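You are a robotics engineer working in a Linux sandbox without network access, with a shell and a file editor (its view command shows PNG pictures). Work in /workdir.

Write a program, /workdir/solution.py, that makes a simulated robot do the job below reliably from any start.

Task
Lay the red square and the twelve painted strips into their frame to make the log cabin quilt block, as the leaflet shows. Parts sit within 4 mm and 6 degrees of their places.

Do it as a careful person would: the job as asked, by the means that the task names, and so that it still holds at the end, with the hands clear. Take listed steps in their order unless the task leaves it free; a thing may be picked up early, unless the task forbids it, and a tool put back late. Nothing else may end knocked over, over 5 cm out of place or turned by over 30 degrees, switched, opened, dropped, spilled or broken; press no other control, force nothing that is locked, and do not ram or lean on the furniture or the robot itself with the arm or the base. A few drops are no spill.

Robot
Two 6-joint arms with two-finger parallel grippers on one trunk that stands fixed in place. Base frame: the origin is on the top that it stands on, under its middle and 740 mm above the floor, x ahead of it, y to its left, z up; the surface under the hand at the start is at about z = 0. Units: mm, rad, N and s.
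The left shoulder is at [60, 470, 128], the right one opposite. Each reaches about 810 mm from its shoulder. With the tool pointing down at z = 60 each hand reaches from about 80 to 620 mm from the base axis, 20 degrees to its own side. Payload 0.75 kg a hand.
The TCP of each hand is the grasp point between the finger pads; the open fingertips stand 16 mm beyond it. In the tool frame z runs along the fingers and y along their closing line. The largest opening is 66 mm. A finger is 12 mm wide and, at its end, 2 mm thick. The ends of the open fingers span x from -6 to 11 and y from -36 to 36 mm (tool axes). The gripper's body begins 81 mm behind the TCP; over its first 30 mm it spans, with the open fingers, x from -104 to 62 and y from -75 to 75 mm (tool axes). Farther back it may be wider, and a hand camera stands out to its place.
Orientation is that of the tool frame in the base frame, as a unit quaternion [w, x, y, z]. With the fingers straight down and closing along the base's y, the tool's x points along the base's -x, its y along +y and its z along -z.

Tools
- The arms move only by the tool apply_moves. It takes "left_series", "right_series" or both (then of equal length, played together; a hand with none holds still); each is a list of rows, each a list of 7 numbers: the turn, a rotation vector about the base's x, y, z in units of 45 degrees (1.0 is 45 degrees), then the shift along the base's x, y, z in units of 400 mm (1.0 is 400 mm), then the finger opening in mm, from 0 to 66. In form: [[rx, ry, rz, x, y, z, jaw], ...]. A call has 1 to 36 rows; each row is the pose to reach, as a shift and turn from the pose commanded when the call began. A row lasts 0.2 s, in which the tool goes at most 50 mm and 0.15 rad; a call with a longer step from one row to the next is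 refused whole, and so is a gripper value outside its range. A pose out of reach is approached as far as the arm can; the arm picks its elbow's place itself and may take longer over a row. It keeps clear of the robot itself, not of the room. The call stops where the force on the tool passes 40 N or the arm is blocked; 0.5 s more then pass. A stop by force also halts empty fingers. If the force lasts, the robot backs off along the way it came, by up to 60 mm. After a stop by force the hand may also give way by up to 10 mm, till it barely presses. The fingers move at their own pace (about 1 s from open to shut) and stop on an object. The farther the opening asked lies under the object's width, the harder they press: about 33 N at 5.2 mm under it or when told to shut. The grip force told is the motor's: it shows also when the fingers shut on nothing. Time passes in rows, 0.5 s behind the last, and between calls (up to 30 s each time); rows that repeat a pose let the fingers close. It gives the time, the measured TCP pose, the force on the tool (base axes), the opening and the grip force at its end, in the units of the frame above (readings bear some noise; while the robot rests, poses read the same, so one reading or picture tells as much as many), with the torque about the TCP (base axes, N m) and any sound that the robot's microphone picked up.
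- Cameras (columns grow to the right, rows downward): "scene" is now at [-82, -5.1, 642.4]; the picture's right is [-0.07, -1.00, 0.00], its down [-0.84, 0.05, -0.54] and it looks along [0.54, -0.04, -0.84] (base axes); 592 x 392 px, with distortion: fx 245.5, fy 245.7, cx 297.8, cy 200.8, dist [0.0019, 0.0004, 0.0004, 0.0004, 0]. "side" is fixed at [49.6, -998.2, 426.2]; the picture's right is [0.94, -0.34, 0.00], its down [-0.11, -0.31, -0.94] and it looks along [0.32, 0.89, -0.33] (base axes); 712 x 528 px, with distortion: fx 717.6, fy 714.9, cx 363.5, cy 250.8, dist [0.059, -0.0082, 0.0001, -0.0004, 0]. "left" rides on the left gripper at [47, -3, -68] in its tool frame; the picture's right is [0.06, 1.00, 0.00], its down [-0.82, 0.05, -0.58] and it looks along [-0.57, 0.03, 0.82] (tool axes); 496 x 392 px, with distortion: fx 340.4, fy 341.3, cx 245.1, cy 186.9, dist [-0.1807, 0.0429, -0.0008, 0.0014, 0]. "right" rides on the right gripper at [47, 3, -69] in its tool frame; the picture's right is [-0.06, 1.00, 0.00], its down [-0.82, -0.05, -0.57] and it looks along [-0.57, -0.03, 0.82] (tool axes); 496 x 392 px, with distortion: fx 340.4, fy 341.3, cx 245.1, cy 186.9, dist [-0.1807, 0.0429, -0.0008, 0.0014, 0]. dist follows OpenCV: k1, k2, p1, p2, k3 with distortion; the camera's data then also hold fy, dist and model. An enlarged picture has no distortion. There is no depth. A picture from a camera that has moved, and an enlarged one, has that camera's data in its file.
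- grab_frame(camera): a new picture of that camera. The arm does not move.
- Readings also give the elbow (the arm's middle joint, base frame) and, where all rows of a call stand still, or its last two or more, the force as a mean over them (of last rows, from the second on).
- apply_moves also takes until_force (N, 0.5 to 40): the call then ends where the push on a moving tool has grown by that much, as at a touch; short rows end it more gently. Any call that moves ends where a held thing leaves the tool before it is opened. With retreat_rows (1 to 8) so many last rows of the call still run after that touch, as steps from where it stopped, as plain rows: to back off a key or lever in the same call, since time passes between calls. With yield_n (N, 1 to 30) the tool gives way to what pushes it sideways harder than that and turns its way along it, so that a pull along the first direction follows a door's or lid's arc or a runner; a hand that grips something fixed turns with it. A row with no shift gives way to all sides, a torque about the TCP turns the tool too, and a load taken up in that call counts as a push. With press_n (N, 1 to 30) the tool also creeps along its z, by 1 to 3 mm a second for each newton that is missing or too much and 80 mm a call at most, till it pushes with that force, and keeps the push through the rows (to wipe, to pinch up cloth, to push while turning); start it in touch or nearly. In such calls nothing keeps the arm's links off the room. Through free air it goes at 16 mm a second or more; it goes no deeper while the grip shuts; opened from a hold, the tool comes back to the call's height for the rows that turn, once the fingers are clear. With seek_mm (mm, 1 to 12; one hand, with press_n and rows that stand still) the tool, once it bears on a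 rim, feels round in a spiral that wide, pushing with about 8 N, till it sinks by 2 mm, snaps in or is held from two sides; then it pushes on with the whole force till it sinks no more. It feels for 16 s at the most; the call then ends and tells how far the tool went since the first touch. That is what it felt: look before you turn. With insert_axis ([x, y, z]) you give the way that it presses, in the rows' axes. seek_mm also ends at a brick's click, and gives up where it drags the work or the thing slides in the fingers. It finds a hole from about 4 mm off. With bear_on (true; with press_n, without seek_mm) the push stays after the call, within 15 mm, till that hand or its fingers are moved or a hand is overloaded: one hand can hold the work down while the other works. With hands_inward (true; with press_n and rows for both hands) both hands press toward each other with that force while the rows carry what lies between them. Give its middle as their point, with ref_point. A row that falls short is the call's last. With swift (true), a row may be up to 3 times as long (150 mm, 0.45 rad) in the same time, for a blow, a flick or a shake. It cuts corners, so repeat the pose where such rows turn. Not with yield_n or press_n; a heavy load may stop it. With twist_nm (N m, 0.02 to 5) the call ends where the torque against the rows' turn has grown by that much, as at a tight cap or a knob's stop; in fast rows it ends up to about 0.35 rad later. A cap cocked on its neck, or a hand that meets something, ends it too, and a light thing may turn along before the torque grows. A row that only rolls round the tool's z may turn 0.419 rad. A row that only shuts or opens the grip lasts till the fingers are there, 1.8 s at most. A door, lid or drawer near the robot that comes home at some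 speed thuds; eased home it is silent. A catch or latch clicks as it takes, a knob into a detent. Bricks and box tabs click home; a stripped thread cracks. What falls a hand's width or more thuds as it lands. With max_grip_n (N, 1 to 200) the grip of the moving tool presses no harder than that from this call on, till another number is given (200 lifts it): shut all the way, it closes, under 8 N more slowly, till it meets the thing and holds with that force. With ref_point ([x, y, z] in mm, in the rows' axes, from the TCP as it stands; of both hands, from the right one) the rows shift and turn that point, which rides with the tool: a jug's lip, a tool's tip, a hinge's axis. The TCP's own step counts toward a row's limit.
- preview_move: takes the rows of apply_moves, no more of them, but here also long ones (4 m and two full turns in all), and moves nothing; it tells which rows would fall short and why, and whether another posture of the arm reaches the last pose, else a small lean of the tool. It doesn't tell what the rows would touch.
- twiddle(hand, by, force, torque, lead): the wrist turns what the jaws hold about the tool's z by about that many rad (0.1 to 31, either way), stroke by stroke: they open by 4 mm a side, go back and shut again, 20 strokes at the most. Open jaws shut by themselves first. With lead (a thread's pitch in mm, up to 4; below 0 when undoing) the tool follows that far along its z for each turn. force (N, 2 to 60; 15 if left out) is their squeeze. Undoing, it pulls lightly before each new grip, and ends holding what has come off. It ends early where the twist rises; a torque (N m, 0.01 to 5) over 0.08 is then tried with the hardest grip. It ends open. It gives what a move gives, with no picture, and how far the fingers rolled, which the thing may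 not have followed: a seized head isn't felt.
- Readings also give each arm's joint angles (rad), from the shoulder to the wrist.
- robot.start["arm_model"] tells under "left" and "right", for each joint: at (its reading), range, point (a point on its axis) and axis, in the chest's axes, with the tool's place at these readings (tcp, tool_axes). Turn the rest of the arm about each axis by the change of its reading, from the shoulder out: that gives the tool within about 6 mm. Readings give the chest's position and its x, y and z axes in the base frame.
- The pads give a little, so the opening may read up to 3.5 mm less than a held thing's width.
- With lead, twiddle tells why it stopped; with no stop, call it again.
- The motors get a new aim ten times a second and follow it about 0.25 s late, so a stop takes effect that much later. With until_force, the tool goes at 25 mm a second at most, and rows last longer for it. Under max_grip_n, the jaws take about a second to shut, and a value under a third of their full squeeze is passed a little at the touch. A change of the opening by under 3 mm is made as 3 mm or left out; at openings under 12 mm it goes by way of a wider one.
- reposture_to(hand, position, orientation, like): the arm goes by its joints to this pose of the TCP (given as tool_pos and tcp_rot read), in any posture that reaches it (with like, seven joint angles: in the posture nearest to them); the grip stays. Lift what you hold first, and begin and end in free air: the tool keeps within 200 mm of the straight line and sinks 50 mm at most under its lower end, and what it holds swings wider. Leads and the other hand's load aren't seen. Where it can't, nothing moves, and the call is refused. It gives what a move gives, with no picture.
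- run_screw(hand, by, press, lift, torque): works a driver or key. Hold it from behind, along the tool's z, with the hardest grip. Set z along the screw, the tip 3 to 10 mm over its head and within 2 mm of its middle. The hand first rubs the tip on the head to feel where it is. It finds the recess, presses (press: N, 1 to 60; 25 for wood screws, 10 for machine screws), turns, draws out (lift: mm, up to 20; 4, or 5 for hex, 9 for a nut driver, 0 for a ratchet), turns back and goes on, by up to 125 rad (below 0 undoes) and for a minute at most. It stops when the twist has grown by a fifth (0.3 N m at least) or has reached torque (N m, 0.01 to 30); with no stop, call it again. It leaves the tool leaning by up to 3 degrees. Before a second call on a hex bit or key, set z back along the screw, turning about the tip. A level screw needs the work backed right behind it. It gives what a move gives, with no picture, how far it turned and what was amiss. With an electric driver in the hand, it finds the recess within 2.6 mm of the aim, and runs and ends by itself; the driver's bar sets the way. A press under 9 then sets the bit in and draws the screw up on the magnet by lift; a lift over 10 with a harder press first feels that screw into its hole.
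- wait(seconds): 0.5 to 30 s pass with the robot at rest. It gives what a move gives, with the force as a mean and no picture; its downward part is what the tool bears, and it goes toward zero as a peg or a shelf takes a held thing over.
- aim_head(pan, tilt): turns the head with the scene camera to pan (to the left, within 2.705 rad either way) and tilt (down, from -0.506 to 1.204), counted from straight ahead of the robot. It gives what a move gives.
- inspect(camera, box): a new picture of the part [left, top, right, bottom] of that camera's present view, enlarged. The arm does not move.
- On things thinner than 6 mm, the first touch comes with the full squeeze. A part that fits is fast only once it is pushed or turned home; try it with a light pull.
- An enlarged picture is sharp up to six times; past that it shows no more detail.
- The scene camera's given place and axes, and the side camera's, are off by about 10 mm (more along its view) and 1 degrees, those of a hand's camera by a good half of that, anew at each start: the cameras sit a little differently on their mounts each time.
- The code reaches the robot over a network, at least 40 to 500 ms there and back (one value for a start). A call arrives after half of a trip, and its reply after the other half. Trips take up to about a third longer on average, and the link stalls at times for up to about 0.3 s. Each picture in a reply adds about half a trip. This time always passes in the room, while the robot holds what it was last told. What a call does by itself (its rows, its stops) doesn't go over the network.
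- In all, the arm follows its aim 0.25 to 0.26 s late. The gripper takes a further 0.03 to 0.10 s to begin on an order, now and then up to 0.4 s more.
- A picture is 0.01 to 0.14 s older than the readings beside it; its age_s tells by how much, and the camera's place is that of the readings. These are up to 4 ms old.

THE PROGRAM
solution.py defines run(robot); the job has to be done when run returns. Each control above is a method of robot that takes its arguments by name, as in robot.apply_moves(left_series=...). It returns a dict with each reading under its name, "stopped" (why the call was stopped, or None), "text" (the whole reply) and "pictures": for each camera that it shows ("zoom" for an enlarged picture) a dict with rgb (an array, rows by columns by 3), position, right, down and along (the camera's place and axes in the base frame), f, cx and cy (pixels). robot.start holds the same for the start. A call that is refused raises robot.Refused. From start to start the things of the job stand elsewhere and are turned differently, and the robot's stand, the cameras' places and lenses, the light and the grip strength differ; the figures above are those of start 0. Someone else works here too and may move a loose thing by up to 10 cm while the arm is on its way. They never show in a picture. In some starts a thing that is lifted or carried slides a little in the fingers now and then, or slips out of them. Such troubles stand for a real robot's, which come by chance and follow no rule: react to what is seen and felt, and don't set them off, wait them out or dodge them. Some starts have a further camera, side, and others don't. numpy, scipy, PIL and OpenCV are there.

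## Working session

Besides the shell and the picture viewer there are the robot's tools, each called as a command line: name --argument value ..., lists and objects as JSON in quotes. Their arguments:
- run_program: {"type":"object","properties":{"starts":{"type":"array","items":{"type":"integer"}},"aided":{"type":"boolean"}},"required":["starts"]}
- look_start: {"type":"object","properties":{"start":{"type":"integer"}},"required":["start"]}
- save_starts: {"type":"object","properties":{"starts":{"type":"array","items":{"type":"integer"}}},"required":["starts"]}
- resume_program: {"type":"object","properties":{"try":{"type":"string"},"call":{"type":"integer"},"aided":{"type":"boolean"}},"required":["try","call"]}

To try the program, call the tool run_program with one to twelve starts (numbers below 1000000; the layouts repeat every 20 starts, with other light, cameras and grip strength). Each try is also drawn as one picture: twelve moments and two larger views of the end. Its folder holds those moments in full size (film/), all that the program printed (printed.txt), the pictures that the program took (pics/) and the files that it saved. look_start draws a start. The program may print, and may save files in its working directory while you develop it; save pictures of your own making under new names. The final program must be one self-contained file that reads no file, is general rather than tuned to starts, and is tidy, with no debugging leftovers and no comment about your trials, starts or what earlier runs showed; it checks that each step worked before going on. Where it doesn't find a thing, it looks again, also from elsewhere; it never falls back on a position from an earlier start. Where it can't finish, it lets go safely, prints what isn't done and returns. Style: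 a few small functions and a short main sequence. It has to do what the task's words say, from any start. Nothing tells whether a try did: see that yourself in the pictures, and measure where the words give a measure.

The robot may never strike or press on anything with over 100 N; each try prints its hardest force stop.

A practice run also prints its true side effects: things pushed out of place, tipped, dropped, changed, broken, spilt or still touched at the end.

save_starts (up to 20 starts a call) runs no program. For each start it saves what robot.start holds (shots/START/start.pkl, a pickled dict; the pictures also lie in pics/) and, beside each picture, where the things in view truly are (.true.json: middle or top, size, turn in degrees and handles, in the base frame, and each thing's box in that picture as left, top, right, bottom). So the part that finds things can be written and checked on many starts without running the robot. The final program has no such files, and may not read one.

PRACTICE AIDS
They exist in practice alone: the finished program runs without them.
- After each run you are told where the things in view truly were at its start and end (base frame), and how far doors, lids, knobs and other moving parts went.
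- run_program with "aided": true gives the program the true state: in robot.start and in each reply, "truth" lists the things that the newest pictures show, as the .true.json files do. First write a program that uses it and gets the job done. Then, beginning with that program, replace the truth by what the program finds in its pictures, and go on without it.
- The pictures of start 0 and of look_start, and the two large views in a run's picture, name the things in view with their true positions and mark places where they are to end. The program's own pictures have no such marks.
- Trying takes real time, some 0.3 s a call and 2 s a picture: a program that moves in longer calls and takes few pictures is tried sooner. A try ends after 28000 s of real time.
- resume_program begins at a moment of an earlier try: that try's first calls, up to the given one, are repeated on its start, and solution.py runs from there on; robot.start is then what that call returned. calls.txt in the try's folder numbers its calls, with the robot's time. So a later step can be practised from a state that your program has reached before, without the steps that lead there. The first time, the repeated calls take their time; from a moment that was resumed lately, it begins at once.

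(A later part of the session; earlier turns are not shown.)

run_program --starts '[600,605,607,608,609,610,611,612,614,617,618,619]' --aided true

```text
start 600: the program ran to its end; ended at 779 s after 438 calls; force stops 0; side effects: none; picture: runs/019_start600/film.png
truly, at the start (base frame, mm): quilt block frame middle [390.0, -90.0, 23.0], turned 90.0 degrees; center square middle [280.0, 235.0, 21.0], turned 137.0 degrees; short cream strip middle [294.0, -331.0, 21.0], turned -93.0 degrees; long cream strip middle [253.0, 299.0, 21.0], turned 164.0 degrees; short teal strip middle [203.0, -69.0, 21.0], turned -32.0 degrees; long teal strip middle [461.0, -518.0, 21.0], turned 39.0 degrees; short yellow strip middle [495.0, 76.0, 21.0], turned -22.0 degrees; long yellow strip middle [334.0, -265.0, 21.0], turned -90.0 degrees; short blue strip middle [435.0, 135.0, 21.0], turned -178.0 degrees; long blue strip middle [400.0, -375.0, 21.0], turned -167.0 degrees; short pink strip middle [479.0, 218.0, 21.0], turned -49.0 degrees; long pink strip middle [450.0, -315.0, 21.0], turned 179.0 degrees; short purple strip middle [348.0, 332.0, 21.0], turned 99.0 degrees; long purple strip middle [405.0, -425.0, 21.0], turned 179.0 degrees; barn quilt project board middle [375.0, -90.0, 7.0], turned -90.0 degrees; red cloth weight middle [663.0, 238.0, 50.0], turned 90.0 degrees
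truly, at the end (base frame, mm): quilt block frame middle [390.0, -90.0, 23.0], turned 90.0 degrees; center square middle [390.0, -90.0, 32.0], turned 90.0 degrees; short cream strip middle [390.0, -123.0, 32.0], turned -180.0 degrees; long cream strip middle [423.0, -101.0, 32.0], turned 90.0 degrees; short teal strip middle [401.0, -57.0, 32.0], turned -180.0 degrees; long teal strip middle [358.0, -90.0, 32.0], turned 90.0 degrees; short yellow strip middle [391.0, -145.0, 32.0], turned -180.0 degrees; long yellow strip middle [445.0, -101.0, 32.0], turned -90.0 degrees; short blue strip middle [401.0, -35.0, 32.0], turned 0.0 degrees; long blue strip middle [336.0, -91.0, 32.0], turned -90.0 degrees; short pink strip middle [391.0, -167.0, 32.0], turned -180.0 degrees; long pink strip middle [468.0, -101.0, 32.0], turned -90.0 degrees; short purple strip middle [402.0, -13.0, 32.0], turned 0.0 degrees; long purple strip middle [313.0, -89.0, 32.0], turned -90.0 degrees; barn quilt project board middle [375.0, -90.0, 7.0], turned -90.0 degrees
truly, parts that move: dress form turns from 0 (shut) to 360 (open) degrees: -0 at the start, -0 to -0 on the way, -0 at the end
[165] !! NUDGE 3.5 [-43.6 7.9] [-1. 0.]
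[176] !! NUDGE 2.8 [-32.3 43.5] [-0. 1.]
[230] !! NUDGE 4.0 [7.5 -65.6] [-0. -1.]
[314] !! NUDGE 2.8 [-65.6 -9.2] [-1. 0.]
[438] !! The block is laid.

start 605: the program ran to its end; ended at 798 s after 453 calls; force stops 0; side effects: none; picture: runs/019_start605/film.png
truly, at the start (base frame, mm): quilt block frame middle [390.0, -90.0, 23.0], turned 90.0 degrees; center square middle [241.0, 88.0, 21.0], turned 131.0 degrees; short cream strip middle [237.0, -123.0, 21.0], turned 129.0 degrees; long cream strip middle [205.0, 166.0, 21.0], turned 43.0 degrees; short teal strip middle [186.0, -285.0, 21.0], turned 160.0 degrees; long teal strip middle [430.0, -539.0, 18.0], turned 147.0 degrees; short yellow strip middle [378.0, 59.0, 21.0], turned -174.0 degrees; long yellow strip middle [435.0, -260.0, 21.0], turned 180.0 degrees; short blue strip middle [463.0, 267.0, 21.0], turned 125.0 degrees; long blue strip middle [440.0, -370.0, 21.0], turned -178.0 degrees; short pink strip middle [549.0, -90.0, 21.0], turned 82.0 degrees; long pink strip middle [450.0, -315.0, 21.0], turned 179.0 degrees; short purple strip middle [316.0, 288.0, 21.0], turned 180.0 degrees; long purple strip middle [405.0, -425.0, 21.0], turned 179.0 degrees; barn quilt project board middle [375.0, -90.0, 7.0], turned -90.0 degrees; red cloth weight middle [663.0, 238.0, 50.0], turned 90.0 degrees
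truly, at the end (base frame, mm): quilt block frame middle [391.0, -94.0, 23.0], turned 90.0 degrees; center square middle [391.0, -94.0, 32.0], turned -180.0 degrees; short cream strip middle [392.0, -127.0, 32.0], turned 0.0 degrees; long cream strip middle [424.0, -105.0, 32.0], turned 90.0 degrees; short teal strip middle [402.0, -61.0, 32.0], turned -180.0 degrees; long teal strip middle [358.0, -95.0, 32.0], turned -90.0 degrees; short yellow strip middle [392.0, -149.0, 32.0], turned 1.0 degrees; long yellow strip middle [446.0, -105.0, 32.0], turned -90.0 degrees; short blue strip middle [402.0, -39.0, 32.0], turned 0.0 degrees; long blue strip middle [337.0, -95.0, 32.0], turned -90.0 degrees; short pink strip middle [392.0, -171.0, 32.0], turned -180.0 degrees; long pink strip middle [468.0, -105.0, 32.0], turned -90.0 degrees; short purple strip middle [402.0, -17.0, 32.0], turned 180.0 degrees; long purple strip middle [314.0, -94.0, 32.0], turned -90.0 degrees; barn quilt project board middle [375.0, -90.0, 7.0], turned -90.0 degrees; dress form middle [650.0, 620.0, 424.0], turned to -0.0 degrees (shut 0.0, open 360.0)
truly, parts that move: dress form turns from 0 (shut) to 360 (open) degrees: -0 at the start, -0 to -0 on the way, -0 at the end
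[72] !! NUDGE 2.6 [-0.3 -43.5] [-0. -1.]
[170] !! the right arm does not reach that far
[182] !! the fingers missed the short yellow strip
[184] !! the right arm stopped: it fell short
[263] !! NUDGE 2.9 [-19.1 65.5] [0. 1.]
[348] !! NUDGE 3.4 [-65.6 -76.9] [-1. 0.]
[361] !! NUDGE 3.2 [-65.6 4.2] [-1. 0.]
[377] !! NUDGE 2.8 [-54.2 65.5] [0. 1.]
[415] !! NUDGE 4.5 [-65.6 76.7] [-1. 0.]
[453] !! The block is laid.

start 607: the program ran to its end; ended at 850 s after 422 calls; force stops 0; side effects: none; picture: runs/019_start607/film.png
truly, at the start (base frame, mm): quilt block frame middle [426.0, -121.0, 23.0], turned -94.0 degrees; center square middle [206.0, 96.0, 21.0], turned 58.0 degrees; short cream strip middle [271.0, -133.0, 21.0], turned 91.0 degrees; long cream strip middle [219.0, 189.0, 21.0], turned -75.0 degrees; short teal strip middle [311.0, -445.0, 21.0], turned 75.0 degrees; long teal strip middle [471.0, -492.0, 21.0], turned 9.0 degrees; short yellow strip middle [416.0, 37.0, 21.0], turned 1.0 degrees; long yellow strip middle [435.0, -260.0, 21.0], turned 180.0 degrees; short blue strip middle [435.0, 135.0, 21.0], turned -178.0 degrees; long blue strip middle [440.0, -370.0, 21.0], turned -178.0 degrees; short pink strip middle [401.0, 215.0, 21.0], turned 13.0 degrees; long pink strip middle [450.0, -315.0, 21.0], turned 179.0 degrees; short purple strip middle [395.0, 300.0, 21.0], turned -180.0 degrees; long purple strip middle [462.0, -439.0, 21.0], turned -8.0 degrees; barn quilt project board middle [375.0, -90.0, 7.0], turned -90.0 degrees; red cloth weight middle [663.0, 238.0, 50.0], turned 90.0 degrees
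truly, at the end (base frame, mm): quilt block frame middle [426.0, -121.0, 23.0], turned -94.0 degrees; center square middle [426.0, -122.0, 32.0], turned 86.0 degrees; short cream strip middle [424.0, -154.0, 32.0], turned -4.0 degrees; long cream strip middle [458.0, -135.0, 32.0], turned -94.0 degrees; short teal strip middle [439.0, -90.0, 32.0], turned -4.0 degrees; long teal strip middle [394.0, -119.0, 32.0], turned 86.0 degrees; short yellow strip middle [423.0, -176.0, 32.0], turned 176.0 degrees; long yellow strip middle [480.0, -136.0, 32.0], turned -94.0 degrees; short blue strip middle [441.0, -68.0, 32.0], turned -4.0 degrees; long blue strip middle [372.0, -117.0, 32.0], turned -94.0 degrees; short pink strip middle [421.0, -198.0, 32.0], turned 176.0 degrees; long pink strip middle [503.0, -138.0, 32.0], turned -94.0 degrees; short purple strip middle [443.0, -45.0, 32.0], turned -4.0 degrees; long purple strip middle [350.0, -116.0, 32.0], turned 86.0 degrees; barn quilt project board middle [375.0, -90.0, 7.0], turned -90.0 degrees
truly, parts that move: dress form turns from 0 (shut) to 360 (open) degrees: -0 at the start, -0 to -0 on the way, -0 at the end
[68] !! NUDGE 2.7 [-1.5 -43.5] [-0. -1.]
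[120] !! NUDGE 2.4 [-21.6 2.4] [-1. 0.]
[153] !! NUDGE 2.5 [-1.8 43.5] [0. 1.]
[187] !! NUDGE 3.3 [43.6 -16.1] [1. -0.]
[422] !! The block is laid.

start 608: the program ran to its end; ended at 668 s after 381 calls; force stops 0; side effects: none; picture: runs/019_start608/film.png
truly, at the start (base frame, mm): quilt block frame middle [390.0, -90.0, 23.0], turned 90.0 degrees; center square middle [298.0, 146.0, 21.0], turned -35.0 degrees; short cream strip middle [231.0, -283.0, 21.0], turned -164.0 degrees; long cream strip middle [230.0, -44.0, 21.0], turned 109.0 degrees; short teal strip middle [190.0, -340.0, 21.0], turned 169.0 degrees; long teal strip middle [445.0, -535.0, 19.0], turned 141.0 degrees; short yellow strip middle [420.0, 62.0, 21.0], turned 160.0 degrees; long yellow strip middle [340.0, -301.0, 21.0], turned -100.0 degrees; short blue strip middle [435.0, 135.0, 21.0], turned -178.0 degrees; long blue strip middle [440.0, -370.0, 21.0], turned -178.0 degrees; short pink strip middle [413.0, 223.0, 21.0], turned -24.0 degrees; long pink strip middle [450.0, -315.0, 21.0], turned 179.0 degrees; short purple strip middle [395.0, 300.0, 21.0], turned -180.0 degrees; long purple strip middle [333.0, -451.0, 21.0], turned 6.0 degrees; barn quilt project board middle [375.0, -90.0, 7.0], turned -90.0 degrees; red cloth weight middle [663.0, 238.0, 50.0], turned 90.0 degrees
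truly, at the end (base frame, mm): quilt block frame middle [390.0, -90.0, 23.0], turned 90.0 degrees; center square middle [390.0, -90.0, 32.0], turned 90.0 degrees; short cream strip middle [390.0, -123.0, 32.0], turned -180.0 degrees; long cream strip middle [423.0, -101.0, 32.0], turned 90.0 degrees; short teal strip middle [401.0, -57.0, 32.0], turned 0.0 degrees; long teal strip middle [357.0, -90.0, 32.0], turned -90.0 degrees; short yellow strip middle [390.0, -145.0, 32.0], turned 0.0 degrees; long yellow strip middle [445.0, -101.0, 32.0], turned -90.0 degrees; short blue strip middle [401.0, -36.0, 32.0], turned 0.0 degrees; long blue strip middle [335.0, -91.0, 32.0], turned -90.0 degrees; short pink strip middle [391.0, -167.0, 32.0], turned -180.0 degrees; long pink strip middle [468.0, -101.0, 32.0], turned -90.0 degrees; short purple strip middle [402.0, -14.0, 32.0], turned 0.0 degrees; long purple strip middle [314.0, -90.0, 32.0], turned 90.0 degrees; barn quilt project board middle [375.0, -90.0, 7.0], turned -90.0 degrees
truly, parts that move: dress form turns from 0 (shut) to 360 (open) degrees: -0 at the start, -0 to -0 on the way, -0 at the end
[129] !! NUDGE 2.4 [-43.6 15.4] [-1. 0.]
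[225] !! NUDGE 3.3 [55.4 -65.6] [-0. -1.]
[236] !! NUDGE 2.5 [0.2 -65.5] [-0. -1.]
[381] !! The block is laid.

start 609: the program ran to its end; ended at 872 s after 483 calls; force stops 0; side effects: none; picture: runs/019_start609/film.png
truly, at the start (base frame, mm): quilt block frame middle [428.0, -17.0, 23.0], turned -175.0 degrees; center square middle [204.0, 106.0, 21.0], turned 119.0 degrees; short cream strip middle [233.0, -186.0, 21.0], turned -171.0 degrees; long cream strip middle [199.0, 208.0, 21.0], turned 68.0 degrees; short teal strip middle [230.0, -115.0, 21.0], turned -73.0 degrees; long teal strip middle [399.0, -473.0, 21.0], turned -118.0 degrees; short yellow strip middle [316.0, 169.0, 21.0], turned 32.0 degrees; long yellow strip middle [436.0, -193.0, 21.0], turned 176.0 degrees; short blue strip middle [435.0, 185.0, 21.0], turned -178.0 degrees; long blue strip middle [440.0, -320.0, 21.0], turned -178.0 degrees; short pink strip middle [378.0, 301.0, 21.0], turned -6.0 degrees; long pink strip middle [450.0, -265.0, 21.0], turned 179.0 degrees; short purple strip middle [395.0, 350.0, 21.0], turned -180.0 degrees; long purple strip middle [405.0, -375.0, 21.0], turned 179.0 degrees; barn quilt project board middle [375.0, -40.0, 7.0], turned -90.0 degrees; log cabin leaflet middle [692.0, -59.0, 133.0], turned -86.0 degrees
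truly, at the end (base frame, mm): quilt block frame middle [428.0, -17.0, 23.0], turned -175.0 degrees; center square middle [428.0, -17.0, 32.0], turned 95.0 degrees; short cream strip middle [431.0, -50.0, 32.0], turned -175.0 degrees; long cream strip middle [462.0, -25.0, 32.0], turned -85.0 degrees; short teal strip middle [436.0, 17.0, 32.0], turned 5.0 degrees; long teal strip middle [396.0, -20.0, 32.0], turned -85.0 degrees; short yellow strip middle [433.0, -72.0, 32.0], turned -175.0 degrees; long yellow strip middle [484.0, -24.0, 32.0], turned 95.0 degrees; short blue strip middle [435.0, 38.0, 32.0], turned -175.0 degrees; long blue strip middle [374.0, -22.0, 32.0], turned -85.0 degrees; short pink strip middle [435.0, -94.0, 32.0], turned -175.0 degrees; long pink strip middle [506.0, -22.0, 32.0], turned 95.0 degrees; short purple strip middle [433.0, 61.0, 32.0], turned -176.0 degrees; long purple strip middle [352.0, -23.0, 32.0], turned -85.0 degrees
[54] !! NUDGE 2.6 [-1.2 -21.6] [-0. -1.]
[66] !! NUDGE 2.9 [0.6 21.6] [0. 1.]
[83] !! NUDGE 2.9 [0.3 -21.6] [-0. -1.]
[124] !! the long cream strip has turned in the hand
[161] !! NUDGE 2.9 [-21.6 -33.5] [-1. 0.]
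[176] !! NUDGE 2.7 [-21.6 1.8] [-1. 0.]
[234] !! NUDGE 2.4 [-43.6 5.2] [-1. 0.]
[308] !! NUDGE 3.8 [-43.6 -8. ] [-1. 0.]
[483] !! The block is laid.

start 610: the program ran to its end; ended at 721 s after 399 calls; force stops 0; side effects: none; picture: runs/019_start610/film.png
truly, at the start (base frame, mm): quilt block frame middle [390.0, -90.0, 23.0], turned 90.0 degrees; center square middle [190.0, 203.0, 21.0], turned -129.0 degrees; short cream strip middle [266.0, -234.0, 21.0], turned 52.0 degrees; long cream strip middle [290.0, 262.0, 21.0], turned -6.0 degrees; short teal strip middle [257.0, -412.0, 21.0], turned 80.0 degrees; long teal strip middle [473.0, -521.0, 21.0], turned -61.0 degrees; short yellow strip middle [319.0, 117.0, 21.0], turned -157.0 degrees; long yellow strip middle [330.0, -299.0, 21.0], turned 82.0 degrees; short blue strip middle [541.0, -21.0, 21.0], turned -76.0 degrees; long blue strip middle [440.0, -370.0, 21.0], turned -178.0 degrees; short pink strip middle [440.0, 190.0, 21.0], turned -179.0 degrees; long pink strip middle [450.0, -315.0, 21.0], turned 179.0 degrees; short purple strip middle [485.0, 132.0, 21.0], turned 6.0 degrees; long purple strip middle [405.0, -425.0, 21.0], turned 179.0 degrees; barn quilt project board middle [375.0, -90.0, 7.0], turned -90.0 degrees; red cloth weight middle [663.0, 238.0, 50.0], turned 90.0 degrees
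truly, at the end (base frame, mm): quilt block frame middle [390.0, -90.0, 23.0], turned 90.0 degrees; center square middle [390.0, -90.0, 32.0], turned 0.0 degrees; short cream strip middle [390.0, -123.0, 32.0], turned 0.0 degrees; long cream strip middle [423.0, -101.0, 32.0], turned -90.0 degrees; short teal strip middle [401.0, -57.0, 32.0], turned 0.0 degrees; long teal strip middle [357.0, -90.0, 32.0], turned 90.0 degrees; short yellow strip middle [391.0, -145.0, 32.0], turned 0.0 degrees; long yellow strip middle [445.0, -101.0, 32.0], turned 90.0 degrees; short blue strip middle [401.0, -36.0, 32.0], turned 0.0 degrees; long blue strip middle [336.0, -91.0, 32.0], turned -90.0 degrees; short pink strip middle [391.0, -168.0, 32.0], turned 0.0 degrees; long pink strip middle [468.0, -101.0, 32.0], turned -90.0 degrees; short purple strip middle [402.0, -13.0, 32.0], turned 0.0 degrees; long purple strip middle [313.0, -90.0, 32.0], turned -90.0 degrees; barn quilt project board middle [375.0, -90.0, 7.0], turned -90.0 degrees
truly, parts that move: dress form turns from 0 (shut) to 360 (open) degrees: -0 at the start, -0 to -0 on the way, -0 at the end
[73] !! NUDGE 3.6 [21.6 -33.9] [1. -0.]
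[120] !! NUDGE 3.0 [35.3 21.5] [-0. 1.]
[256] !! NUDGE 3.1 [10.4 65.5] [0. 1.]
[399] !! The block is laid.

start 611: the program ran to its end; ended at 798 s after 404 calls; force stops 0; side effects: none; picture: runs/019_start611/film.png
truly, at the start (base frame, mm): quilt block frame middle [424.0, -116.0, 23.0], turned 174.0 degrees; center square middle [222.0, 70.0, 21.0], turned -15.0 degrees; short cream strip middle [190.0, -76.0, 21.0], turned 86.0 degrees; long cream strip middle [225.0, 255.0, 21.0], turned -139.0 degrees; short teal strip middle [216.0, -214.0, 21.0], turned 40.0 degrees; long teal strip middle [527.0, -441.0, 21.0], turned 103.0 degrees; short yellow strip middle [397.0, 57.0, 21.0], turned -135.0 degrees; long yellow strip middle [376.0, -275.0, 21.0], turned 10.0 degrees; short blue strip middle [449.0, 193.0, 21.0], turned 132.0 degrees; long blue strip middle [345.0, -374.0, 21.0], turned -168.0 degrees; short pink strip middle [535.0, 183.0, 21.0], turned -105.0 degrees; long pink strip middle [420.0, -542.0, 16.0], turned -11.0 degrees; short purple strip middle [327.0, 333.0, 21.0], turned -117.0 degrees; long purple strip middle [405.0, -425.0, 21.0], turned 179.0 degrees; barn quilt project board middle [375.0, -90.0, 7.0], turned -90.0 degrees; red cloth weight middle [663.0, 238.0, 50.0], turned 90.0 degrees
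truly, at the end (base frame, mm): quilt block frame middle [424.0, -116.0, 23.0], turned 174.0 degrees; center square middle [424.0, -116.0, 32.0], turned -96.0 degrees; short cream strip middle [420.0, -148.0, 32.0], turned -6.0 degrees; long cream strip middle [455.0, -131.0, 32.0], turned -96.0 degrees; short teal strip middle [439.0, -84.0, 32.0], turned -7.0 degrees; long teal strip middle [392.0, -112.0, 32.0], turned -96.0 degrees; short yellow strip middle [418.0, -170.0, 32.0], turned 173.0 degrees; long yellow strip middle [477.0, -133.0, 32.0], turned 84.0 degrees; short blue strip middle [441.0, -63.0, 32.0], turned 173.0 degrees; long blue strip middle [370.0, -110.0, 32.0], turned -96.0 degrees; short pink strip middle [416.0, -192.0, 32.0], turned 173.0 degrees; long pink strip middle [500.0, -136.0, 32.0], turned 84.0 degrees; short purple strip middle [444.0, -41.0, 32.0], turned 173.0 degrees; long purple strip middle [348.0, -107.0, 32.0], turned -97.0 degrees; barn quilt project board middle [375.0, -90.0, 7.0], turned -90.0 degrees
truly, parts that move: dress form turns from 0 (shut) to 360 (open) degrees: -0 at the start, -0 to -0 on the way, -0 at the end
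[168] !! NUDGE 3.3 [-17.4 -65.5] [-0. -1.]
[208] !! the short blue strip has turned in the hand
[264] !! NUDGE 2.5 [-65.5 8.2] [-1. 0.]
[345] !! the short purple strip has turned in the hand
[404] !! The block is laid.

start 612: the program ran to its end; ended at 740 s after 418 calls; force stops 0; side effects: none; picture: runs/019_start612/film.png
truly, at the start (base frame, mm): quilt block frame middle [392.0, -42.0, 23.0], turned 90.0 degrees; center square middle [227.0, 59.0, 21.0], turned 6.0 degrees; short cream strip middle [243.0, -139.0, 21.0], turned -95.0 degrees; long cream strip middle [190.0, 180.0, 21.0], turned -73.0 degrees; short teal strip middle [271.0, -265.0, 21.0], turned 133.0 degrees; long teal strip middle [493.0, -453.0, 21.0], turned 107.0 degrees; short yellow strip middle [370.0, 117.0, 21.0], turned 155.0 degrees; long yellow strip middle [478.0, -215.0, 21.0], turned -174.0 degrees; short blue strip middle [435.0, 184.0, 21.0], turned -178.0 degrees; long blue strip middle [444.0, -321.0, 21.0], turned -178.0 degrees; short pink strip middle [535.0, 216.0, 21.0], turned 80.0 degrees; long pink strip middle [453.0, -266.0, 21.0], turned 179.0 degrees; short purple strip middle [346.0, 365.0, 21.0], turned -98.0 degrees; long purple strip middle [409.0, -377.0, 21.0], turned 179.0 degrees; barn quilt project board middle [377.0, -42.0, 7.0], turned -90.0 degrees; red cloth weight middle [663.0, 288.0, 50.0], turned 90.0 degrees
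truly, at the end (base frame, mm): quilt block frame middle [392.0, -42.0, 23.0], turned 90.0 degrees; center square middle [392.0, -42.0, 32.0], turned 0.0 degrees; short cream strip middle [392.0, -74.0, 32.0], turned -180.0 degrees; long cream strip middle [425.0, -52.0, 32.0], turned 90.0 degrees; short teal strip middle [403.0, -9.0, 32.0], turned -180.0 degrees; long teal strip middle [359.0, -42.0, 32.0], turned -90.0 degrees; short yellow strip middle [393.0, -97.0, 32.0], turned 0.0 degrees; long yellow strip middle [447.0, -53.0, 32.0], turned 91.0 degrees; short blue strip middle [403.0, 13.0, 32.0], turned 0.0 degrees; long blue strip middle [337.0, -43.0, 32.0], turned -90.0 degrees; short pink strip middle [393.0, -119.0, 32.0], turned 0.0 degrees; long pink strip middle [469.0, -53.0, 32.0], turned -90.0 degrees; short purple strip middle [403.0, 36.0, 32.0], turned 0.0 degrees; long purple strip middle [315.0, -43.0, 32.0], turned -89.0 degrees
[94] !! NUDGE 2.4 [33. -43.5] [-0. -1.]
[127] !! NUDGE 2.8 [43.6 33. ] [1. -0.]
[226] !! NUDGE 3.0 [65.5 -32.3] [1. -0.]
[290] !! NUDGE 3.7 [-65.5 -14.7] [-1. 0.]
[418] !! The block is laid.

start 614: the program ran to its end; ended at 842 s after 467 calls; force stops 0; side effects: none; picture: runs/019_start614/film.png
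truly, at the start (base frame, mm): quilt block frame middle [388.0, -103.0, 23.0], turned 92.0 degrees; center square middle [194.0, -143.0, 21.0], turned -40.0 degrees; short cream strip middle [240.0, -326.0, 21.0], turned -12.0 degrees; long cream strip middle [252.0, 244.0, 21.0], turned 179.0 degrees; short teal strip middle [277.0, -437.0, 21.0], turned -94.0 degrees; long teal strip middle [490.0, -518.0, 21.0], turned -169.0 degrees; short yellow strip middle [428.0, 68.0, 21.0], turned 179.0 degrees; long yellow strip middle [458.0, -273.0, 21.0], turned -160.0 degrees; short blue strip middle [430.0, 210.0, 21.0], turned -114.0 degrees; long blue strip middle [445.0, -381.0, 21.0], turned -177.0 degrees; short pink strip middle [521.0, 181.0, 21.0], turned -92.0 degrees; long pink strip middle [454.0, -326.0, 21.0], turned -180.0 degrees; short purple strip middle [382.0, 287.0, 21.0], turned -178.0 degrees; long purple strip middle [412.0, -437.0, 21.0], turned -180.0 degrees; barn quilt project board middle [373.0, -103.0, 7.0], turned -88.0 degrees; red cloth weight middle [663.0, 238.0, 50.0], turned 90.0 degrees
truly, at the end (base frame, mm): quilt block frame middle [388.0, -103.0, 23.0], turned 92.0 degrees; center square middle [388.0, -103.0, 32.0], turned 2.0 degrees; short cream strip middle [389.0, -135.0, 32.0], turned 2.0 degrees; long cream strip middle [421.0, -113.0, 32.0], turned 92.0 degrees; short teal strip middle [398.0, -70.0, 32.0], turned -178.0 degrees; long teal strip middle [355.0, -104.0, 32.0], turned -88.0 degrees; short yellow strip middle [390.0, -158.0, 32.0], turned 2.0 degrees; long yellow strip middle [443.0, -113.0, 32.0], turned -88.0 degrees; short blue strip middle [398.0, -48.0, 32.0], turned -178.0 degrees; long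 blue strip middle [334.0, -104.0, 32.0], turned -88.0 degrees; short pink strip middle [391.0, -180.0, 32.0], turned -178.0 degrees; long pink strip middle [466.0, -112.0, 32.0], turned -88.0 degrees; short purple strip middle [397.0, -26.0, 32.0], turned 2.0 degrees; long purple strip middle [311.0, -104.0, 32.0], turned -88.0 degrees; barn quilt project board middle [373.0, -103.0, 7.0], turned -88.0 degrees
truly, parts that move: dress form turns from 0 (shut) to 360 (open) degrees: -0 at the start, -0 to -0 on the way, -0 at the end
[75] !! NUDGE 3.7 [21.6 -32.9] [1. -0.]
[128] !! NUDGE 2.7 [33.5 -43.6] [-0. -1.]
[190] !! NUDGE 2.6 [-33.1 -43.6] [-0. -1.]
[326] !! NUDGE 3.5 [-65.5 -5.9] [-1. 0.]
[339] !! NUDGE 2.4 [65.6 -21.3] [1. -0.]
[467] !! The block is laid.

start 617: the program ran to its end; ended at 799 s after 445 calls; force stops 0; side effects: none; picture: runs/019_start617/film.png
truly, at the start (base frame, mm): quilt block frame middle [390.0, 10.0, 23.0], turned 90.0 degrees; center square middle [220.0, 322.0, 21.0], turned -130.0 degrees; short cream strip middle [245.0, -117.0, 21.0], turned 129.0 degrees; long cream strip middle [217.0, 216.0, 21.0], turned 93.0 degrees; short teal strip middle [186.0, -54.0, 21.0], turned -109.0 degrees; long teal strip middle [321.0, -328.0, 21.0], turned -146.0 degrees; short yellow strip middle [528.0, 34.0, 21.0], turned -76.0 degrees; long yellow strip middle [381.0, -154.0, 21.0], turned -169.0 degrees; short blue strip middle [435.0, 235.0, 21.0], turned -178.0 degrees; long blue strip middle [469.0, -303.0, 21.0], turned -175.0 degrees; short pink strip middle [440.0, 290.0, 21.0], turned -179.0 degrees; long pink strip middle [410.0, -223.0, 21.0], turned -178.0 degrees; short purple strip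 middle [395.0, 400.0, 21.0], turned -180.0 degrees; long purple strip middle [452.0, -440.0, 17.0], turned -10.0 degrees; barn quilt project board middle [375.0, 10.0, 7.0], turned -90.0 degrees; log cabin leaflet middle [726.0, 4.0, 133.0], turned -88.0 degrees
truly, at the end (base frame, mm): quilt block frame middle [390.0, 10.0, 23.0], turned 90.0 degrees; center square middle [390.0, 10.0, 32.0], turned -180.0 degrees; short cream strip middle [390.0, -23.0, 32.0], turned 0.0 degrees; long cream strip middle [423.0, -1.0, 32.0], turned 90.0 degrees; short teal strip middle [401.0, 43.0, 32.0], turned -180.0 degrees; long teal strip middle [357.0, 10.0, 32.0], turned -90.0 degrees; short yellow strip middle [390.0, -45.0, 32.0], turned 0.0 degrees; long yellow strip middle [445.0, -1.0, 32.0], turned 90.0 degrees; short blue strip middle [401.0, 65.0, 32.0], turned -180.0 degrees; long blue strip middle [336.0, 10.0, 32.0], turned -90.0 degrees; short pink strip middle [391.0, -67.0, 32.0], turned 0.0 degrees; long pink strip middle [468.0, -1.0, 32.0], turned 90.0 degrees; short purple strip middle [401.0, 87.0, 32.0], turned -180.0 degrees; long purple strip middle [314.0, 10.0, 32.0], turned 90.0 degrees; loom shuttle middle [630.0, -693.0, 109.0], turned -90.0 degrees; red cloth weight middle [663.0, 338.0, 50.0], turned 90.0 degrees
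[68] !! NUDGE 2.6 [-21.6 -32.4] [-1. 0.]
[133] !! NUDGE 2.9 [2. 43.5] [0. 1.]
[169] !! NUDGE 2.7 [1.5 -43.6] [-0. -1.]
[182] !! NUDGE 2.6 [-43.6 -3. ] [-1. 0.]
[216] !! NUDGE 3.0 [29.4 -65.5] [-0. -1.]
[252] !! NUDGE 4.7 [65.5 -8.3] [1. -0.]
[285] !! NUDGE 2.6 [14.4 65.5] [-0. 1.]
[360] !! NUDGE 2.6 [-56. 65.5] [-0. 1.]
[445] !! The block is laid.

start 618: the program ran to its end; ended at 794 s after 407 calls; force stops 0; side effects: none; picture: runs/019_start618/film.png
truly, at the start (base frame, mm): quilt block frame middle [390.0, -90.0, 23.0], turned 90.0 degrees; center square middle [288.0, 132.0, 21.0], turned 141.0 degrees; short cream strip middle [210.0, -381.0, 21.0], turned -32.0 degrees; long cream strip middle [214.0, 236.0, 21.0], turned -148.0 degrees; short teal strip middle [214.0, -322.0, 21.0], turned 13.0 degrees; long teal strip middle [439.0, -444.0, 21.0], turned -58.0 degrees; short yellow strip middle [314.0, 49.0, 21.0], turned -173.0 degrees; long yellow strip middle [434.0, -229.0, 21.0], turned 6.0 degrees; short blue strip middle [435.0, 135.0, 21.0], turned -178.0 degrees; long blue strip middle [440.0, -370.0, 21.0], turned -178.0 degrees; short pink strip middle [398.0, 211.0, 21.0], turned -8.0 degrees; long pink strip middle [450.0, -315.0, 21.0], turned 179.0 degrees; short purple strip middle [327.0, 342.0, 21.0], turned 60.0 degrees; long purple strip middle [333.0, -521.0, 21.0], turned 1.0 degrees; barn quilt project board middle [375.0, -90.0, 7.0], turned -90.0 degrees; red cloth weight middle [663.0, 238.0, 50.0], turned 90.0 degrees
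truly, at the end (base frame, mm): quilt block frame middle [390.0, -90.0, 23.0], turned 90.0 degrees; center square middle [390.0, -91.0, 32.0], turned 0.0 degrees; short cream strip middle [390.0, -123.0, 32.0], turned -180.0 degrees; long cream strip middle [423.0, -102.0, 32.0], turned -90.0 degrees; short teal strip middle [401.0, -58.0, 32.0], turned 0.0 degrees; long teal strip middle [357.0, -91.0, 32.0], turned 90.0 degrees; short yellow strip middle [391.0, -146.0, 32.0], turned -180.0 degrees; long yellow strip middle [445.0, -102.0, 32.0], turned 90.0 degrees; short blue strip middle [402.0, -36.0, 32.0], turned 0.0 degrees; long blue strip middle [336.0, -91.0, 32.0], turned -90.0 degrees; short pink strip middle [391.0, -168.0, 32.0], turned 180.0 degrees; long pink strip middle [468.0, -102.0, 32.0], turned -90.0 degrees; short purple strip middle [402.0, -13.0, 32.0], turned 180.0 degrees; long purple strip middle [314.0, -90.0, 32.0], turned 90.0 degrees; barn quilt project board middle [375.0, -90.0, 7.0], turned -90.0 degrees
truly, parts that move: dress form turns from 0 (shut) to 360 (open) degrees: -0 at the start, -0 to -0 on the way, -0 at the end
[132] !! NUDGE 2.9 [6.7 43.5] [0. 1.]
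[320] !! NUDGE 2.6 [-65.6 6.1] [-1. 0.]
[333] !! NUDGE 2.5 [-65.5 -76.6] [-1. 0.]
[344] !! NUDGE 2.4 [-54.8 65.6] [0. 1.]
[407] !! The block is laid.

start 619: the program ran to its end; ended at 879 s after 424 calls; force stops 0; side effects: none; picture: runs/019_start619/film.png
truly, at the start (base frame, mm): quilt block frame middle [390.0, -90.0, 23.0], turned 90.0 degrees; center square middle [244.0, 291.0, 21.0], turned -44.0 degrees; short cream strip middle [220.0, -232.0, 21.0], turned -13.0 degrees; long cream strip middle [253.0, 96.0, 21.0], turned -144.0 degrees; short teal strip middle [290.0, -247.0, 21.0], turned -174.0 degrees; long teal strip middle [387.0, -499.0, 21.0], turned 44.0 degrees; short yellow strip middle [329.0, 97.0, 21.0], turned 103.0 degrees; long yellow strip middle [435.0, -260.0, 21.0], turned 180.0 degrees; short blue strip middle [435.0, 135.0, 21.0], turned -178.0 degrees; long blue strip middle [440.0, -370.0, 21.0], turned -178.0 degrees; short pink strip middle [550.0, 92.0, 21.0], turned -91.0 degrees; long pink strip middle [450.0, -315.0, 21.0], turned 179.0 degrees; short purple strip middle [376.0, 275.0, 21.0], turned 180.0 degrees; long purple strip middle [405.0, -425.0, 21.0], turned 179.0 degrees; barn quilt project board middle [375.0, -90.0, 7.0], turned -90.0 degrees; red cloth weight middle [663.0, 238.0, 50.0], turned 90.0 degrees
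truly, at the end (base frame, mm): quilt block frame middle [385.0, -105.0, 23.0], turned 97.0 degrees; center square middle [385.0, -105.0, 32.0], turned -83.0 degrees; short cream strip middle [389.0, -137.0, 32.0], turned 7.0 degrees; long cream strip middle [419.0, -112.0, 32.0], turned -83.0 degrees; short teal strip middle [392.0, -71.0, 32.0], turned -173.0 degrees; long teal strip middle [353.0, -109.0, 32.0], turned 97.0 degrees; short yellow strip middle [392.0, -159.0, 32.0], turned 7.0 degrees; long yellow strip middle [441.0, -109.0, 32.0], turned -83.0 degrees; short blue strip middle [390.0, -49.0, 32.0], turned 7.0 degrees; long blue strip middle [331.0, -111.0, 32.0], turned -83.0 degrees; short pink strip middle [395.0, -181.0, 32.0], turned -173.0 degrees; long pink strip middle [464.0, -107.0, 32.0], turned -83.0 degrees; short purple strip middle [387.0, -27.0, 32.0], turned 7.0 degrees; long purple strip middle [310.0, -113.0, 32.0], turned -83.0 degrees; barn quilt project board middle [375.0, -90.0, 7.0], turned -90.0 degrees
truly, parts that move: dress form turns from 0 (shut) to 360 (open) degrees: -0 at the start, -0 to -0 on the way, -0 at the end
[63] !! NUDGE 2.8 [-1.7 -21.5] [-0. -1.]
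[96] !! NUDGE 2.9 [21.6 -32.2] [1. -0.]
[148] !! NUDGE 2.4 [5.2 43.5] [0. 1.]
[230] !! the short blue strip has turned in the hand
[309] !! the frame has moved
[424] !! The block is laid.
```

```bash
cd /workdir; cat dev/lg.sh; sh dev/lg.sh 019_start605 150 200 260
```

```text
#!/bin/sh
# lg.sh RUN from to [width]
grep -v survey runs/$1/log.txt | awk -F'[][]' -v a=$2 -v b=$3 '$2>=a && $2<=b' | cut -c1-${4:-220}
[150] sight right True at [431.6 -535.6 33.4] innov [0.3 -0.3 -0.5 0. -0. 0. ] fix [0.1 -0.1 -0.2 -0. -0. 0. ] ltea:55/1.00 lpur:7/1.00
[151] move right [430.7 -528.7 19.2] n 1 err [1. -0.2 -0. -0.1 -0.3 0.1] F3
[152] jaw 0 20.5
[153] PICKED right ltea [430.7 -528.2 17.8] -31.7 tilt 20 m1.00 grip [0. 0. 1.5] lean 0 roll 0 hold [0.5 0. 0.9]
[155] sight right True at [342. -79. 74.] innov [0. 0.1 -0. -0. -0.1 0. ] fix [0. 0.1 -0. -0. -0. 0. ] frame:39/0.83 red s:27/1.00 scre:17/1.00 lcre:33/1.00 stea:1/1.00 syel:85/1.00 sblu:0/0.00
[155] hold [0.4 0. 1.9] rot [-0. -0.2 0. ] w 20.5
[157] sight right True at [342.4 -78.8 53.6] innov [-0.1 -0.1 0. -0.1 -0.1 -0. ] fix [-0.1 -0.1 0. -0. -0.1 -0. ] frame:46/0.87 red s:34/1.00 scre:20/1.00 lcre:19/1.00 stea:8/1.00 syel:85/1.00
[157] hold [0.3 0. 1.8] rot [-0. 0.4 0. ] w 20.5
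[159] move right [342.4 -79.4 41.1] n 2 err [0.2 0.6 -0.6 0.2 0.3 -0.3] F-2
[160] sight right True at [342.7 -79.5 40.6] innov [0. -0.8 0.1 -0.1 -0. -0.1] fix [0.1 -0.7 0.1 -0.1 -0. -0.1] frame:39/0.74 red s:30/0.60 scre:17/1.00 lcre:4/0.44 stea:11/0.79 syel:84/0.99
[160] hold [0.2 -0. 1.8] rot [0. 0.5 0. ] w 20.5
[162] move right [348.2 -79.5 41.1] n 2 err [1.1 -0.6 0.3 -0.1 0.4 0.2] F-4
[163] jaw 25.0 24.4
[168] BLOCK frame [381.7 -78.9 24. ] 1.1 tilt 0 m0.97 red(0.6,-0.7,0d m97)=1,0 scre(-0.5,0.1,-0d m100)=-1,0 lcre(0.7,1.4,-0d m100)=0,2 stea(0.5,0.5,-0d m100)=1,1 ltea(0.6,0.6,0d m100)=1,1
[170] sight right True at [310.2 43.3 73.1] innov [0.2 0.4 0. 0.1 -0.1 0. ] fix [0.1 0.3 0. 0.1 -0.1 0. ] frame:112/0.84 red s:0/0.00 lcre:0/0.00 stea:12/0.75 ltea:20/1.00 syel:88/0.99 sblu:0/0.00 spin:72/0.76
[170] !! the right arm does not reach that far
[176] BLOCK frame [381.7 -78.9 24. ] 1.1 tilt 0 m0.98 red(0.6,-0.8,0d m100)=1,0 scre(-0.5,0.1,-0d m100)=-1,0 lcre(0.7,1.4,-0d m100)=0,2 stea(0.5,0.6,0d m98)=1,1 ltea(0.7,0.6,0d m100)=1,1
[178] sight right True at [310.2 44.9 74.6] innov [0.2 0.5 0. 0.1 -0. 0.1] fix [0.2 0.4 0. 0.1 -0. 0.1] frame:115/0.88 red s:0/0.00 lcre:0/0.00 stea:6/0.50 ltea:20/1.00 syel:88/0.99 sblu:0/0.00 spin:82/0.89
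[180] sight right True at [359.3 59.3 46.1] innov [0.1 0.1 0.2 0. -0.1 0.1] fix [0.1 0.1 0.1 -0. -0. 0.1] frame:40/1.00 stea:0/0.00 syel:55/0.98 sblu:0/0.00 spin:7/1.00
[181] move right [366.8 70. 22.2] n 1 err [-14.6 -26. 7. -2.2 1.3 -0.2] F21
[182] jaw 0 0.0
[182] !! the fingers missed the short yellow strip
[183] jaw 5.0 6.0
[184] !! the right arm stopped: it fell short
[190] BLOCK frame [381.8 -81.5 24. ] 1.6 tilt 0 m0.97 red(0.6,-0.5,0d m95)=1,-1 scre(-0.5,-0.1,0d m100)=-0,0 lcre(0.5,1.3,-0d m100)=2,2 stea(0.5,0.7,-0d m100)=1,-0 ltea(0.9,0.6,0d m100)=1,1
[193] sight right True at [365.2 74.3 75.4] innov [-0.2 0.4 -0.1 0.1 0. -0.1] fix [-0.1 0.3 -0.1 0.1 0. -0.1] frame:58/1.00 stea:3/0.75 ltea:0/0.00 syel:66/1.00
[195] sight right True at [361.2 69.5 37.4] innov [0.1 0.3 -0.2 0. -0. -0. ] fix [0.1 0.2 -0.2 0. -0. -0. ] frame:18/0.95 syel:57/1.00
[198] move right [365.8 71.4 22.5] n 3 err [0.2 -2. -0.1 -0.4 0.2 0.1] F0
[199] jaw 0 20.5
[200] PICKED right syel [365.8 71.4 20.4] 6.7 tilt 0 m1.00 grip [0. 0. 2.2] lean 20 roll -0 hold [0.2 0. 2.5]
```

```bash
cd /workdir; sh dev/lg.sh 019_start609 100 160 220; echo; sh dev/lg.sh 019_start611 195 245 220
```

```text
[100] jaw 0 20.6
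[101] PICKED right scre [238.1 -182.3 20.4] 10.2 tilt 0 m0.87 grip [0. 0. 1.5] lean 0 roll 0 hold [-0. 0. 1.6]
[103] sight right True at [433.8 -49.2 74.1] innov [-0. 0.2 -0. 0. 0. 0. ] fix [-0. 0.2 -0. 0. 0. 0. ] frame:68/0.97 red s:58/0.89 lyel:22/1.00
[103] hold [0.1 0. 1.5] rot [-0. 0.3 0. ] w 20.6
[105] sight right True at [435.2 -50. 49.6] innov [-0. -0. -0. 0. 0. 0.] fix [-0. 0. -0. 0. 0. 0.] frame:62/0.98 red s:55/0.82
[105] hold [0. 0. 1.6] rot [-0. 0.4 0. ] w 20.6
[106] move right [434.7 -49.1 41.1] n 1 err [0.2 0.1 0.1 0. 0. -0.1] F3
[107] sight right True at [434.9 -49.2 41.4] innov [-0.1 -0.1 0.1 -0. 0.1 0.1] fix [-0.1 -0.1 0.1 -0. 0. 0. ] frame:58/0.95 red s:51/0.82
[107] hold [-0.1 0. 1.7] rot [-0. 0.3 0. ] w 20.6
[110] move right [434.1 -43.1 41.1] n 3 err [1.3 0.5 -0.9 0.2 0. -0.2] F-1
[111] jaw 25.1 24.6
[116] BLOCK frame [430.9 -10.2 24. ] 5.4 tilt 0 m0.99 red(1.7,0.9,0d m94)=2,1 scre(-1.0,-0.3,-2d m100)=-1,-1
[118] sight left True at [205.2 232.9 73.5] innov [-0.5 2.1 -1.2 0. 0. 0. ] fix [-0.1 0.1 -0.2 0. 0. -0. ] frame:0/0.00 lcre:60/1.00 syel:14/1.00
[120] sight left True at [194.4 199.2 36.1] innov [-0. 0.1 -0.8 -0. -0. 0. ] fix [-0. 0. -0.3 0. 0. 0. ] lcre:41/0.95 syel:14/0.93
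[122] move left [195.4 202. 22.2] n 2 err [-0. 1.5 0. 0.3 0.1 0.2] F2
[123] jaw 0 20.6
[124] PICKED left lcre [199. 211.2 20.4] 68.6 tilt 0 m0.95 grip [-9.9 0. 1.8] lean 10 roll -0 hold [-8.7 -0. 1.6]
[124] !! the long cream strip has turned in the hand
[127] move left [135. -8.7 10.1] n 1 err [0.1 -0.9 0.3 -0.2 -0.1 -0.1] F3
[128] jaw 30.1 30.7
[136] BLOCK frame [430.9 -10.1 24. ] 5.4 tilt 0 m1.00 red(1.7,0.9,0d m95)=2,1 scre(-1.0,-0.3,-2d m100)=-1,-1
[138] sight right True at [135.2 -16.7 74.5] innov [-0. 0.1 -0.2 -0. -0. -0. ] fix [0. 0. -0.1 0. -0. -0. ] lcre:59/0.98 syel:0/0.00
[140] sight right True at [135.5 0.8 23. ] innov [-0.1 -0.1 -0.2 -0. 0. -0. ] fix [-0. -0.1 -0.1 -0. 0. -0. ] lcre:60/1.00 syel:0/0.00
[141] move right [135.3 -1.5 9.2] n 1 err [-0.8 0.5 -1. 0. 0. -0.2] F3
[142] jaw 0 20.6
[143] PICKED right lcre [135.3 -1.5 7.4] 89.5 tilt 0 m1.00 grip [0. 0. 1.8] lean -10 roll 0 hold [-0. -0. -0.]
[146] sight right True at [472.1 -17.7 74.5] innov [0.3 0. -0. 0.1 -0. 0.1] fix [0.2 0.1 -0. 0.1 -0. 0.1] frame:59/0.87 red s:37/0.95 scre:11/1.00 lyel:73/0.96
[146] hold [-0.2 -0. -0.4] rot [-0. -9.9 -0. ] w 20.6
[148] sight right True at [470.9 -16.8 49. ] innov [-0.1 0.1 0.2 0.1 0.1 0.1] fix [-0.1 0.1 0.1 0. 0.1 0.1] frame:50/0.83 red s:45/0.92 scre:5/1.00 lyel:22/0.85
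[148] hold [0. -0. -1.2] rot [-0. -9. 0.] w 20.6
[151] move right [470.8 -17.6 41.8] n 3 err [0.8 1.1 0.6 0.2 -0.5 -0. ] F2
[152] sight right True at [471.9 -16.6 42.5] innov [0.2 -0. 0.3 0. 0.1 0. ] fix [0.1 -0. 0.3 -0. 0. 0. ] frame:47/0.80 red s:43/0.70 scre:3/1.00 lyel:21/0.95
[152] hold [0. -0. -1.1] rot [-0. -8.9 0. ] w 20.6
[155] move right [464.8 -18.2 41.8] n 3 err [-0.4 1. 0.5 0.2 -0.1 -0.3] F-0
[156] jaw 25.1 24.6

[195] move right [468.1 -118.3 41.1] n 1 err [0. 0.4 -0.5 0.1 -0. 0.2] F-0
[196] jaw 25.0 24.5
[201] BLOCK frame [414.1 -101.6 24. ] -6.0 tilt 0 m0.98 red(0.2,-0.1,0d m70)=-0,1 scre(0.4,-0.6,0d m100)=1,-1 lcre(-0.9,-0.5,0d m100)=-1,-1 stea(-0.0,0.4,-0d m98)=-1,1 ltea(0.5,0.0,0d m100)=2,0 syel(0.5,0.1,-0d m100)=1,-
[203] sight left True at [395.6 253.4 74.7] innov [1.2 0.3 0.6 -0.1 0.1 0.3] fix [0.1 0.1 0.1 -0. 0. 0.1] frame:77/0.91 red s:0/0.00 scre:0/0.00 lcre:0/0.00 stea:0/0.00 ltea:0/0.00 syel:0/0.00 lyel:11/0.73 sblu:107/0.99 
[205] sight left True at [432.7 211.6 35.5] innov [-0.1 0.2 -0.6 0.1 0.2 -0. ] fix [-0.1 0.1 -0.3 0.1 0.1 -0. ] frame:1/1.00 red s:0/0.00 scre:0/0.00 lcre:0/0.00 stea:0/0.00 syel:0/0.00 lyel:0/0.00 sblu:69/0.99 spin:83/0
[206] move left [436.4 207.1 22.5] n 1 err [-0.6 -0.1 0.6 0.1 -0.1 -0.2] F1
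[207] jaw 0 20.5
[208] PICKED left sblu [436.4 207.1 20.4] 132.1 tilt 0 m0.99 grip [0. 0. 2.2] lean -20 roll 0 hold [-0. -0. 2.6]
[208] !! the short blue strip has turned in the hand
[211] move left [135. -0. 11.1] n 1 err [0.1 0.1 0.6 0.2 -0.1 -0.1] F4
[212] jaw 30.0 30.7
[220] BLOCK frame [414.1 -101.6 24. ] -6.0 tilt 0 m0.99 red(0.2,-0.1,0d m72)=-0,1 scre(0.4,-0.6,0d m100)=1,-1 lcre(-0.9,-0.5,0d m100)=-1,-1 stea(-0.0,0.5,-0d m98)=-1,1 ltea(0.5,0.0,0d m100)=2,0 syel(0.6,0.1,-0d m100)=1,-
[222] sight right True at [133.5 -46.3 75. ] innov [0. -0. -0. -0. -0. -0.] fix [0. -0. -0. -0. -0. -0.] sblu:107/0.99
[224] sight right True at [133.9 -2. 22.5] innov [-0.1 0. -0.4 -0. 0. 0. ] fix [-0.1 0. -0.3 -0. 0. 0. ] sblu:71/1.00
[225] move right [134.3 -1.8 8.9] n 1 err [-0.7 0.4 0.1 -0.1 -0.1 0.1] F2
[226] jaw 0 20.5
[227] PICKED right sblu [134.3 -1.8 7.4] 89.8 tilt 0 m1.00 grip [0. 0. 1.5] lean 0 roll 0 hold [0.3 0. 0.9]
[229] sight right True at [432.7 -44.3 74.2] innov [0.1 -0.2 0.1 -0.1 0. -0.1] fix [0. -0.1 0.1 -0.1 0. -0.1] frame:41/0.84 red s:35/0.71 scre:32/1.00 lcre:44/1.00 stea:26/0.96 ltea:24/0.92 syel:16/0.94 lyel:25/1.00
[229] hold [0.2 0. 1.7] rot [-0. -0.9 -0. ] w 20.5
[231] sight right True at [430.5 -40.1 56.3] innov [0.2 -0. 0.3 -0.1 0. -0. ] fix [0.1 -0. 0.3 -0.1 0. -0. ] frame:33/0.57 red s:31/0.84 scre:13/1.00 lcre:29/0.91 stea:29/0.88 ltea:7/0.88 syel:0/0.00 lyel:22/0.96
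[231] hold [0. 0. 1.6] rot [-0. -0.8 0. ] w 20.5
[233] move right [431.4 -41.9 41.2] n 2 err [-0.2 -0.8 -0.7 -0.3 0.2 0.2] F-1
[234] sight right True at [431.4 -42.7 40.3] innov [0.4 0. 0.1 -0. -0. -0. ] fix [0.3 0. 0.1 -0. -0. -0. ] frame:25/0.41 red s:19/0.90 scre:3/1.00 lcre:19/0.70 stea:25/0.49 ltea:5/0.83 lyel:17/0.81
[234] hold [-0.1 0. 1.7] rot [-0. -0.5 0. ] w 20.5
[236] move right [430.9 -47.9 41.1] n 2 err [-0.1 -0.6 -0.4 0. -0.1 -0.2] F0
[237] jaw 25.0 24.5
[243] BLOCK frame [414.1 -101.6 24. ] -6.0 tilt 0 m0.99 red(0.3,-0.8,0d m85)=0,0 scre(0.5,0.0,0d m100)=1,-1 lcre(0.2,-0.6,0d m100)=1,-1 stea(-0.1,-0.4,0d m100)=-0,-1 ltea(-0.6,0.2,0d m97)=1,0 syel(0.6,0.5,-0d m99)=1,0 ly
[245] sight right True at [278.6 -374. 74.8] innov [-0. -0.1 0. -0. 0.1 -0.1] fix [-0. -0.1 -0. -0. 0.1 -0.1] frame:35/0.80 lcre:0/0.00 syel:0/0.00 lyel:0/0.00 lblu:122/1.00 lpin:0/0.00 lpur:134/0.98
```

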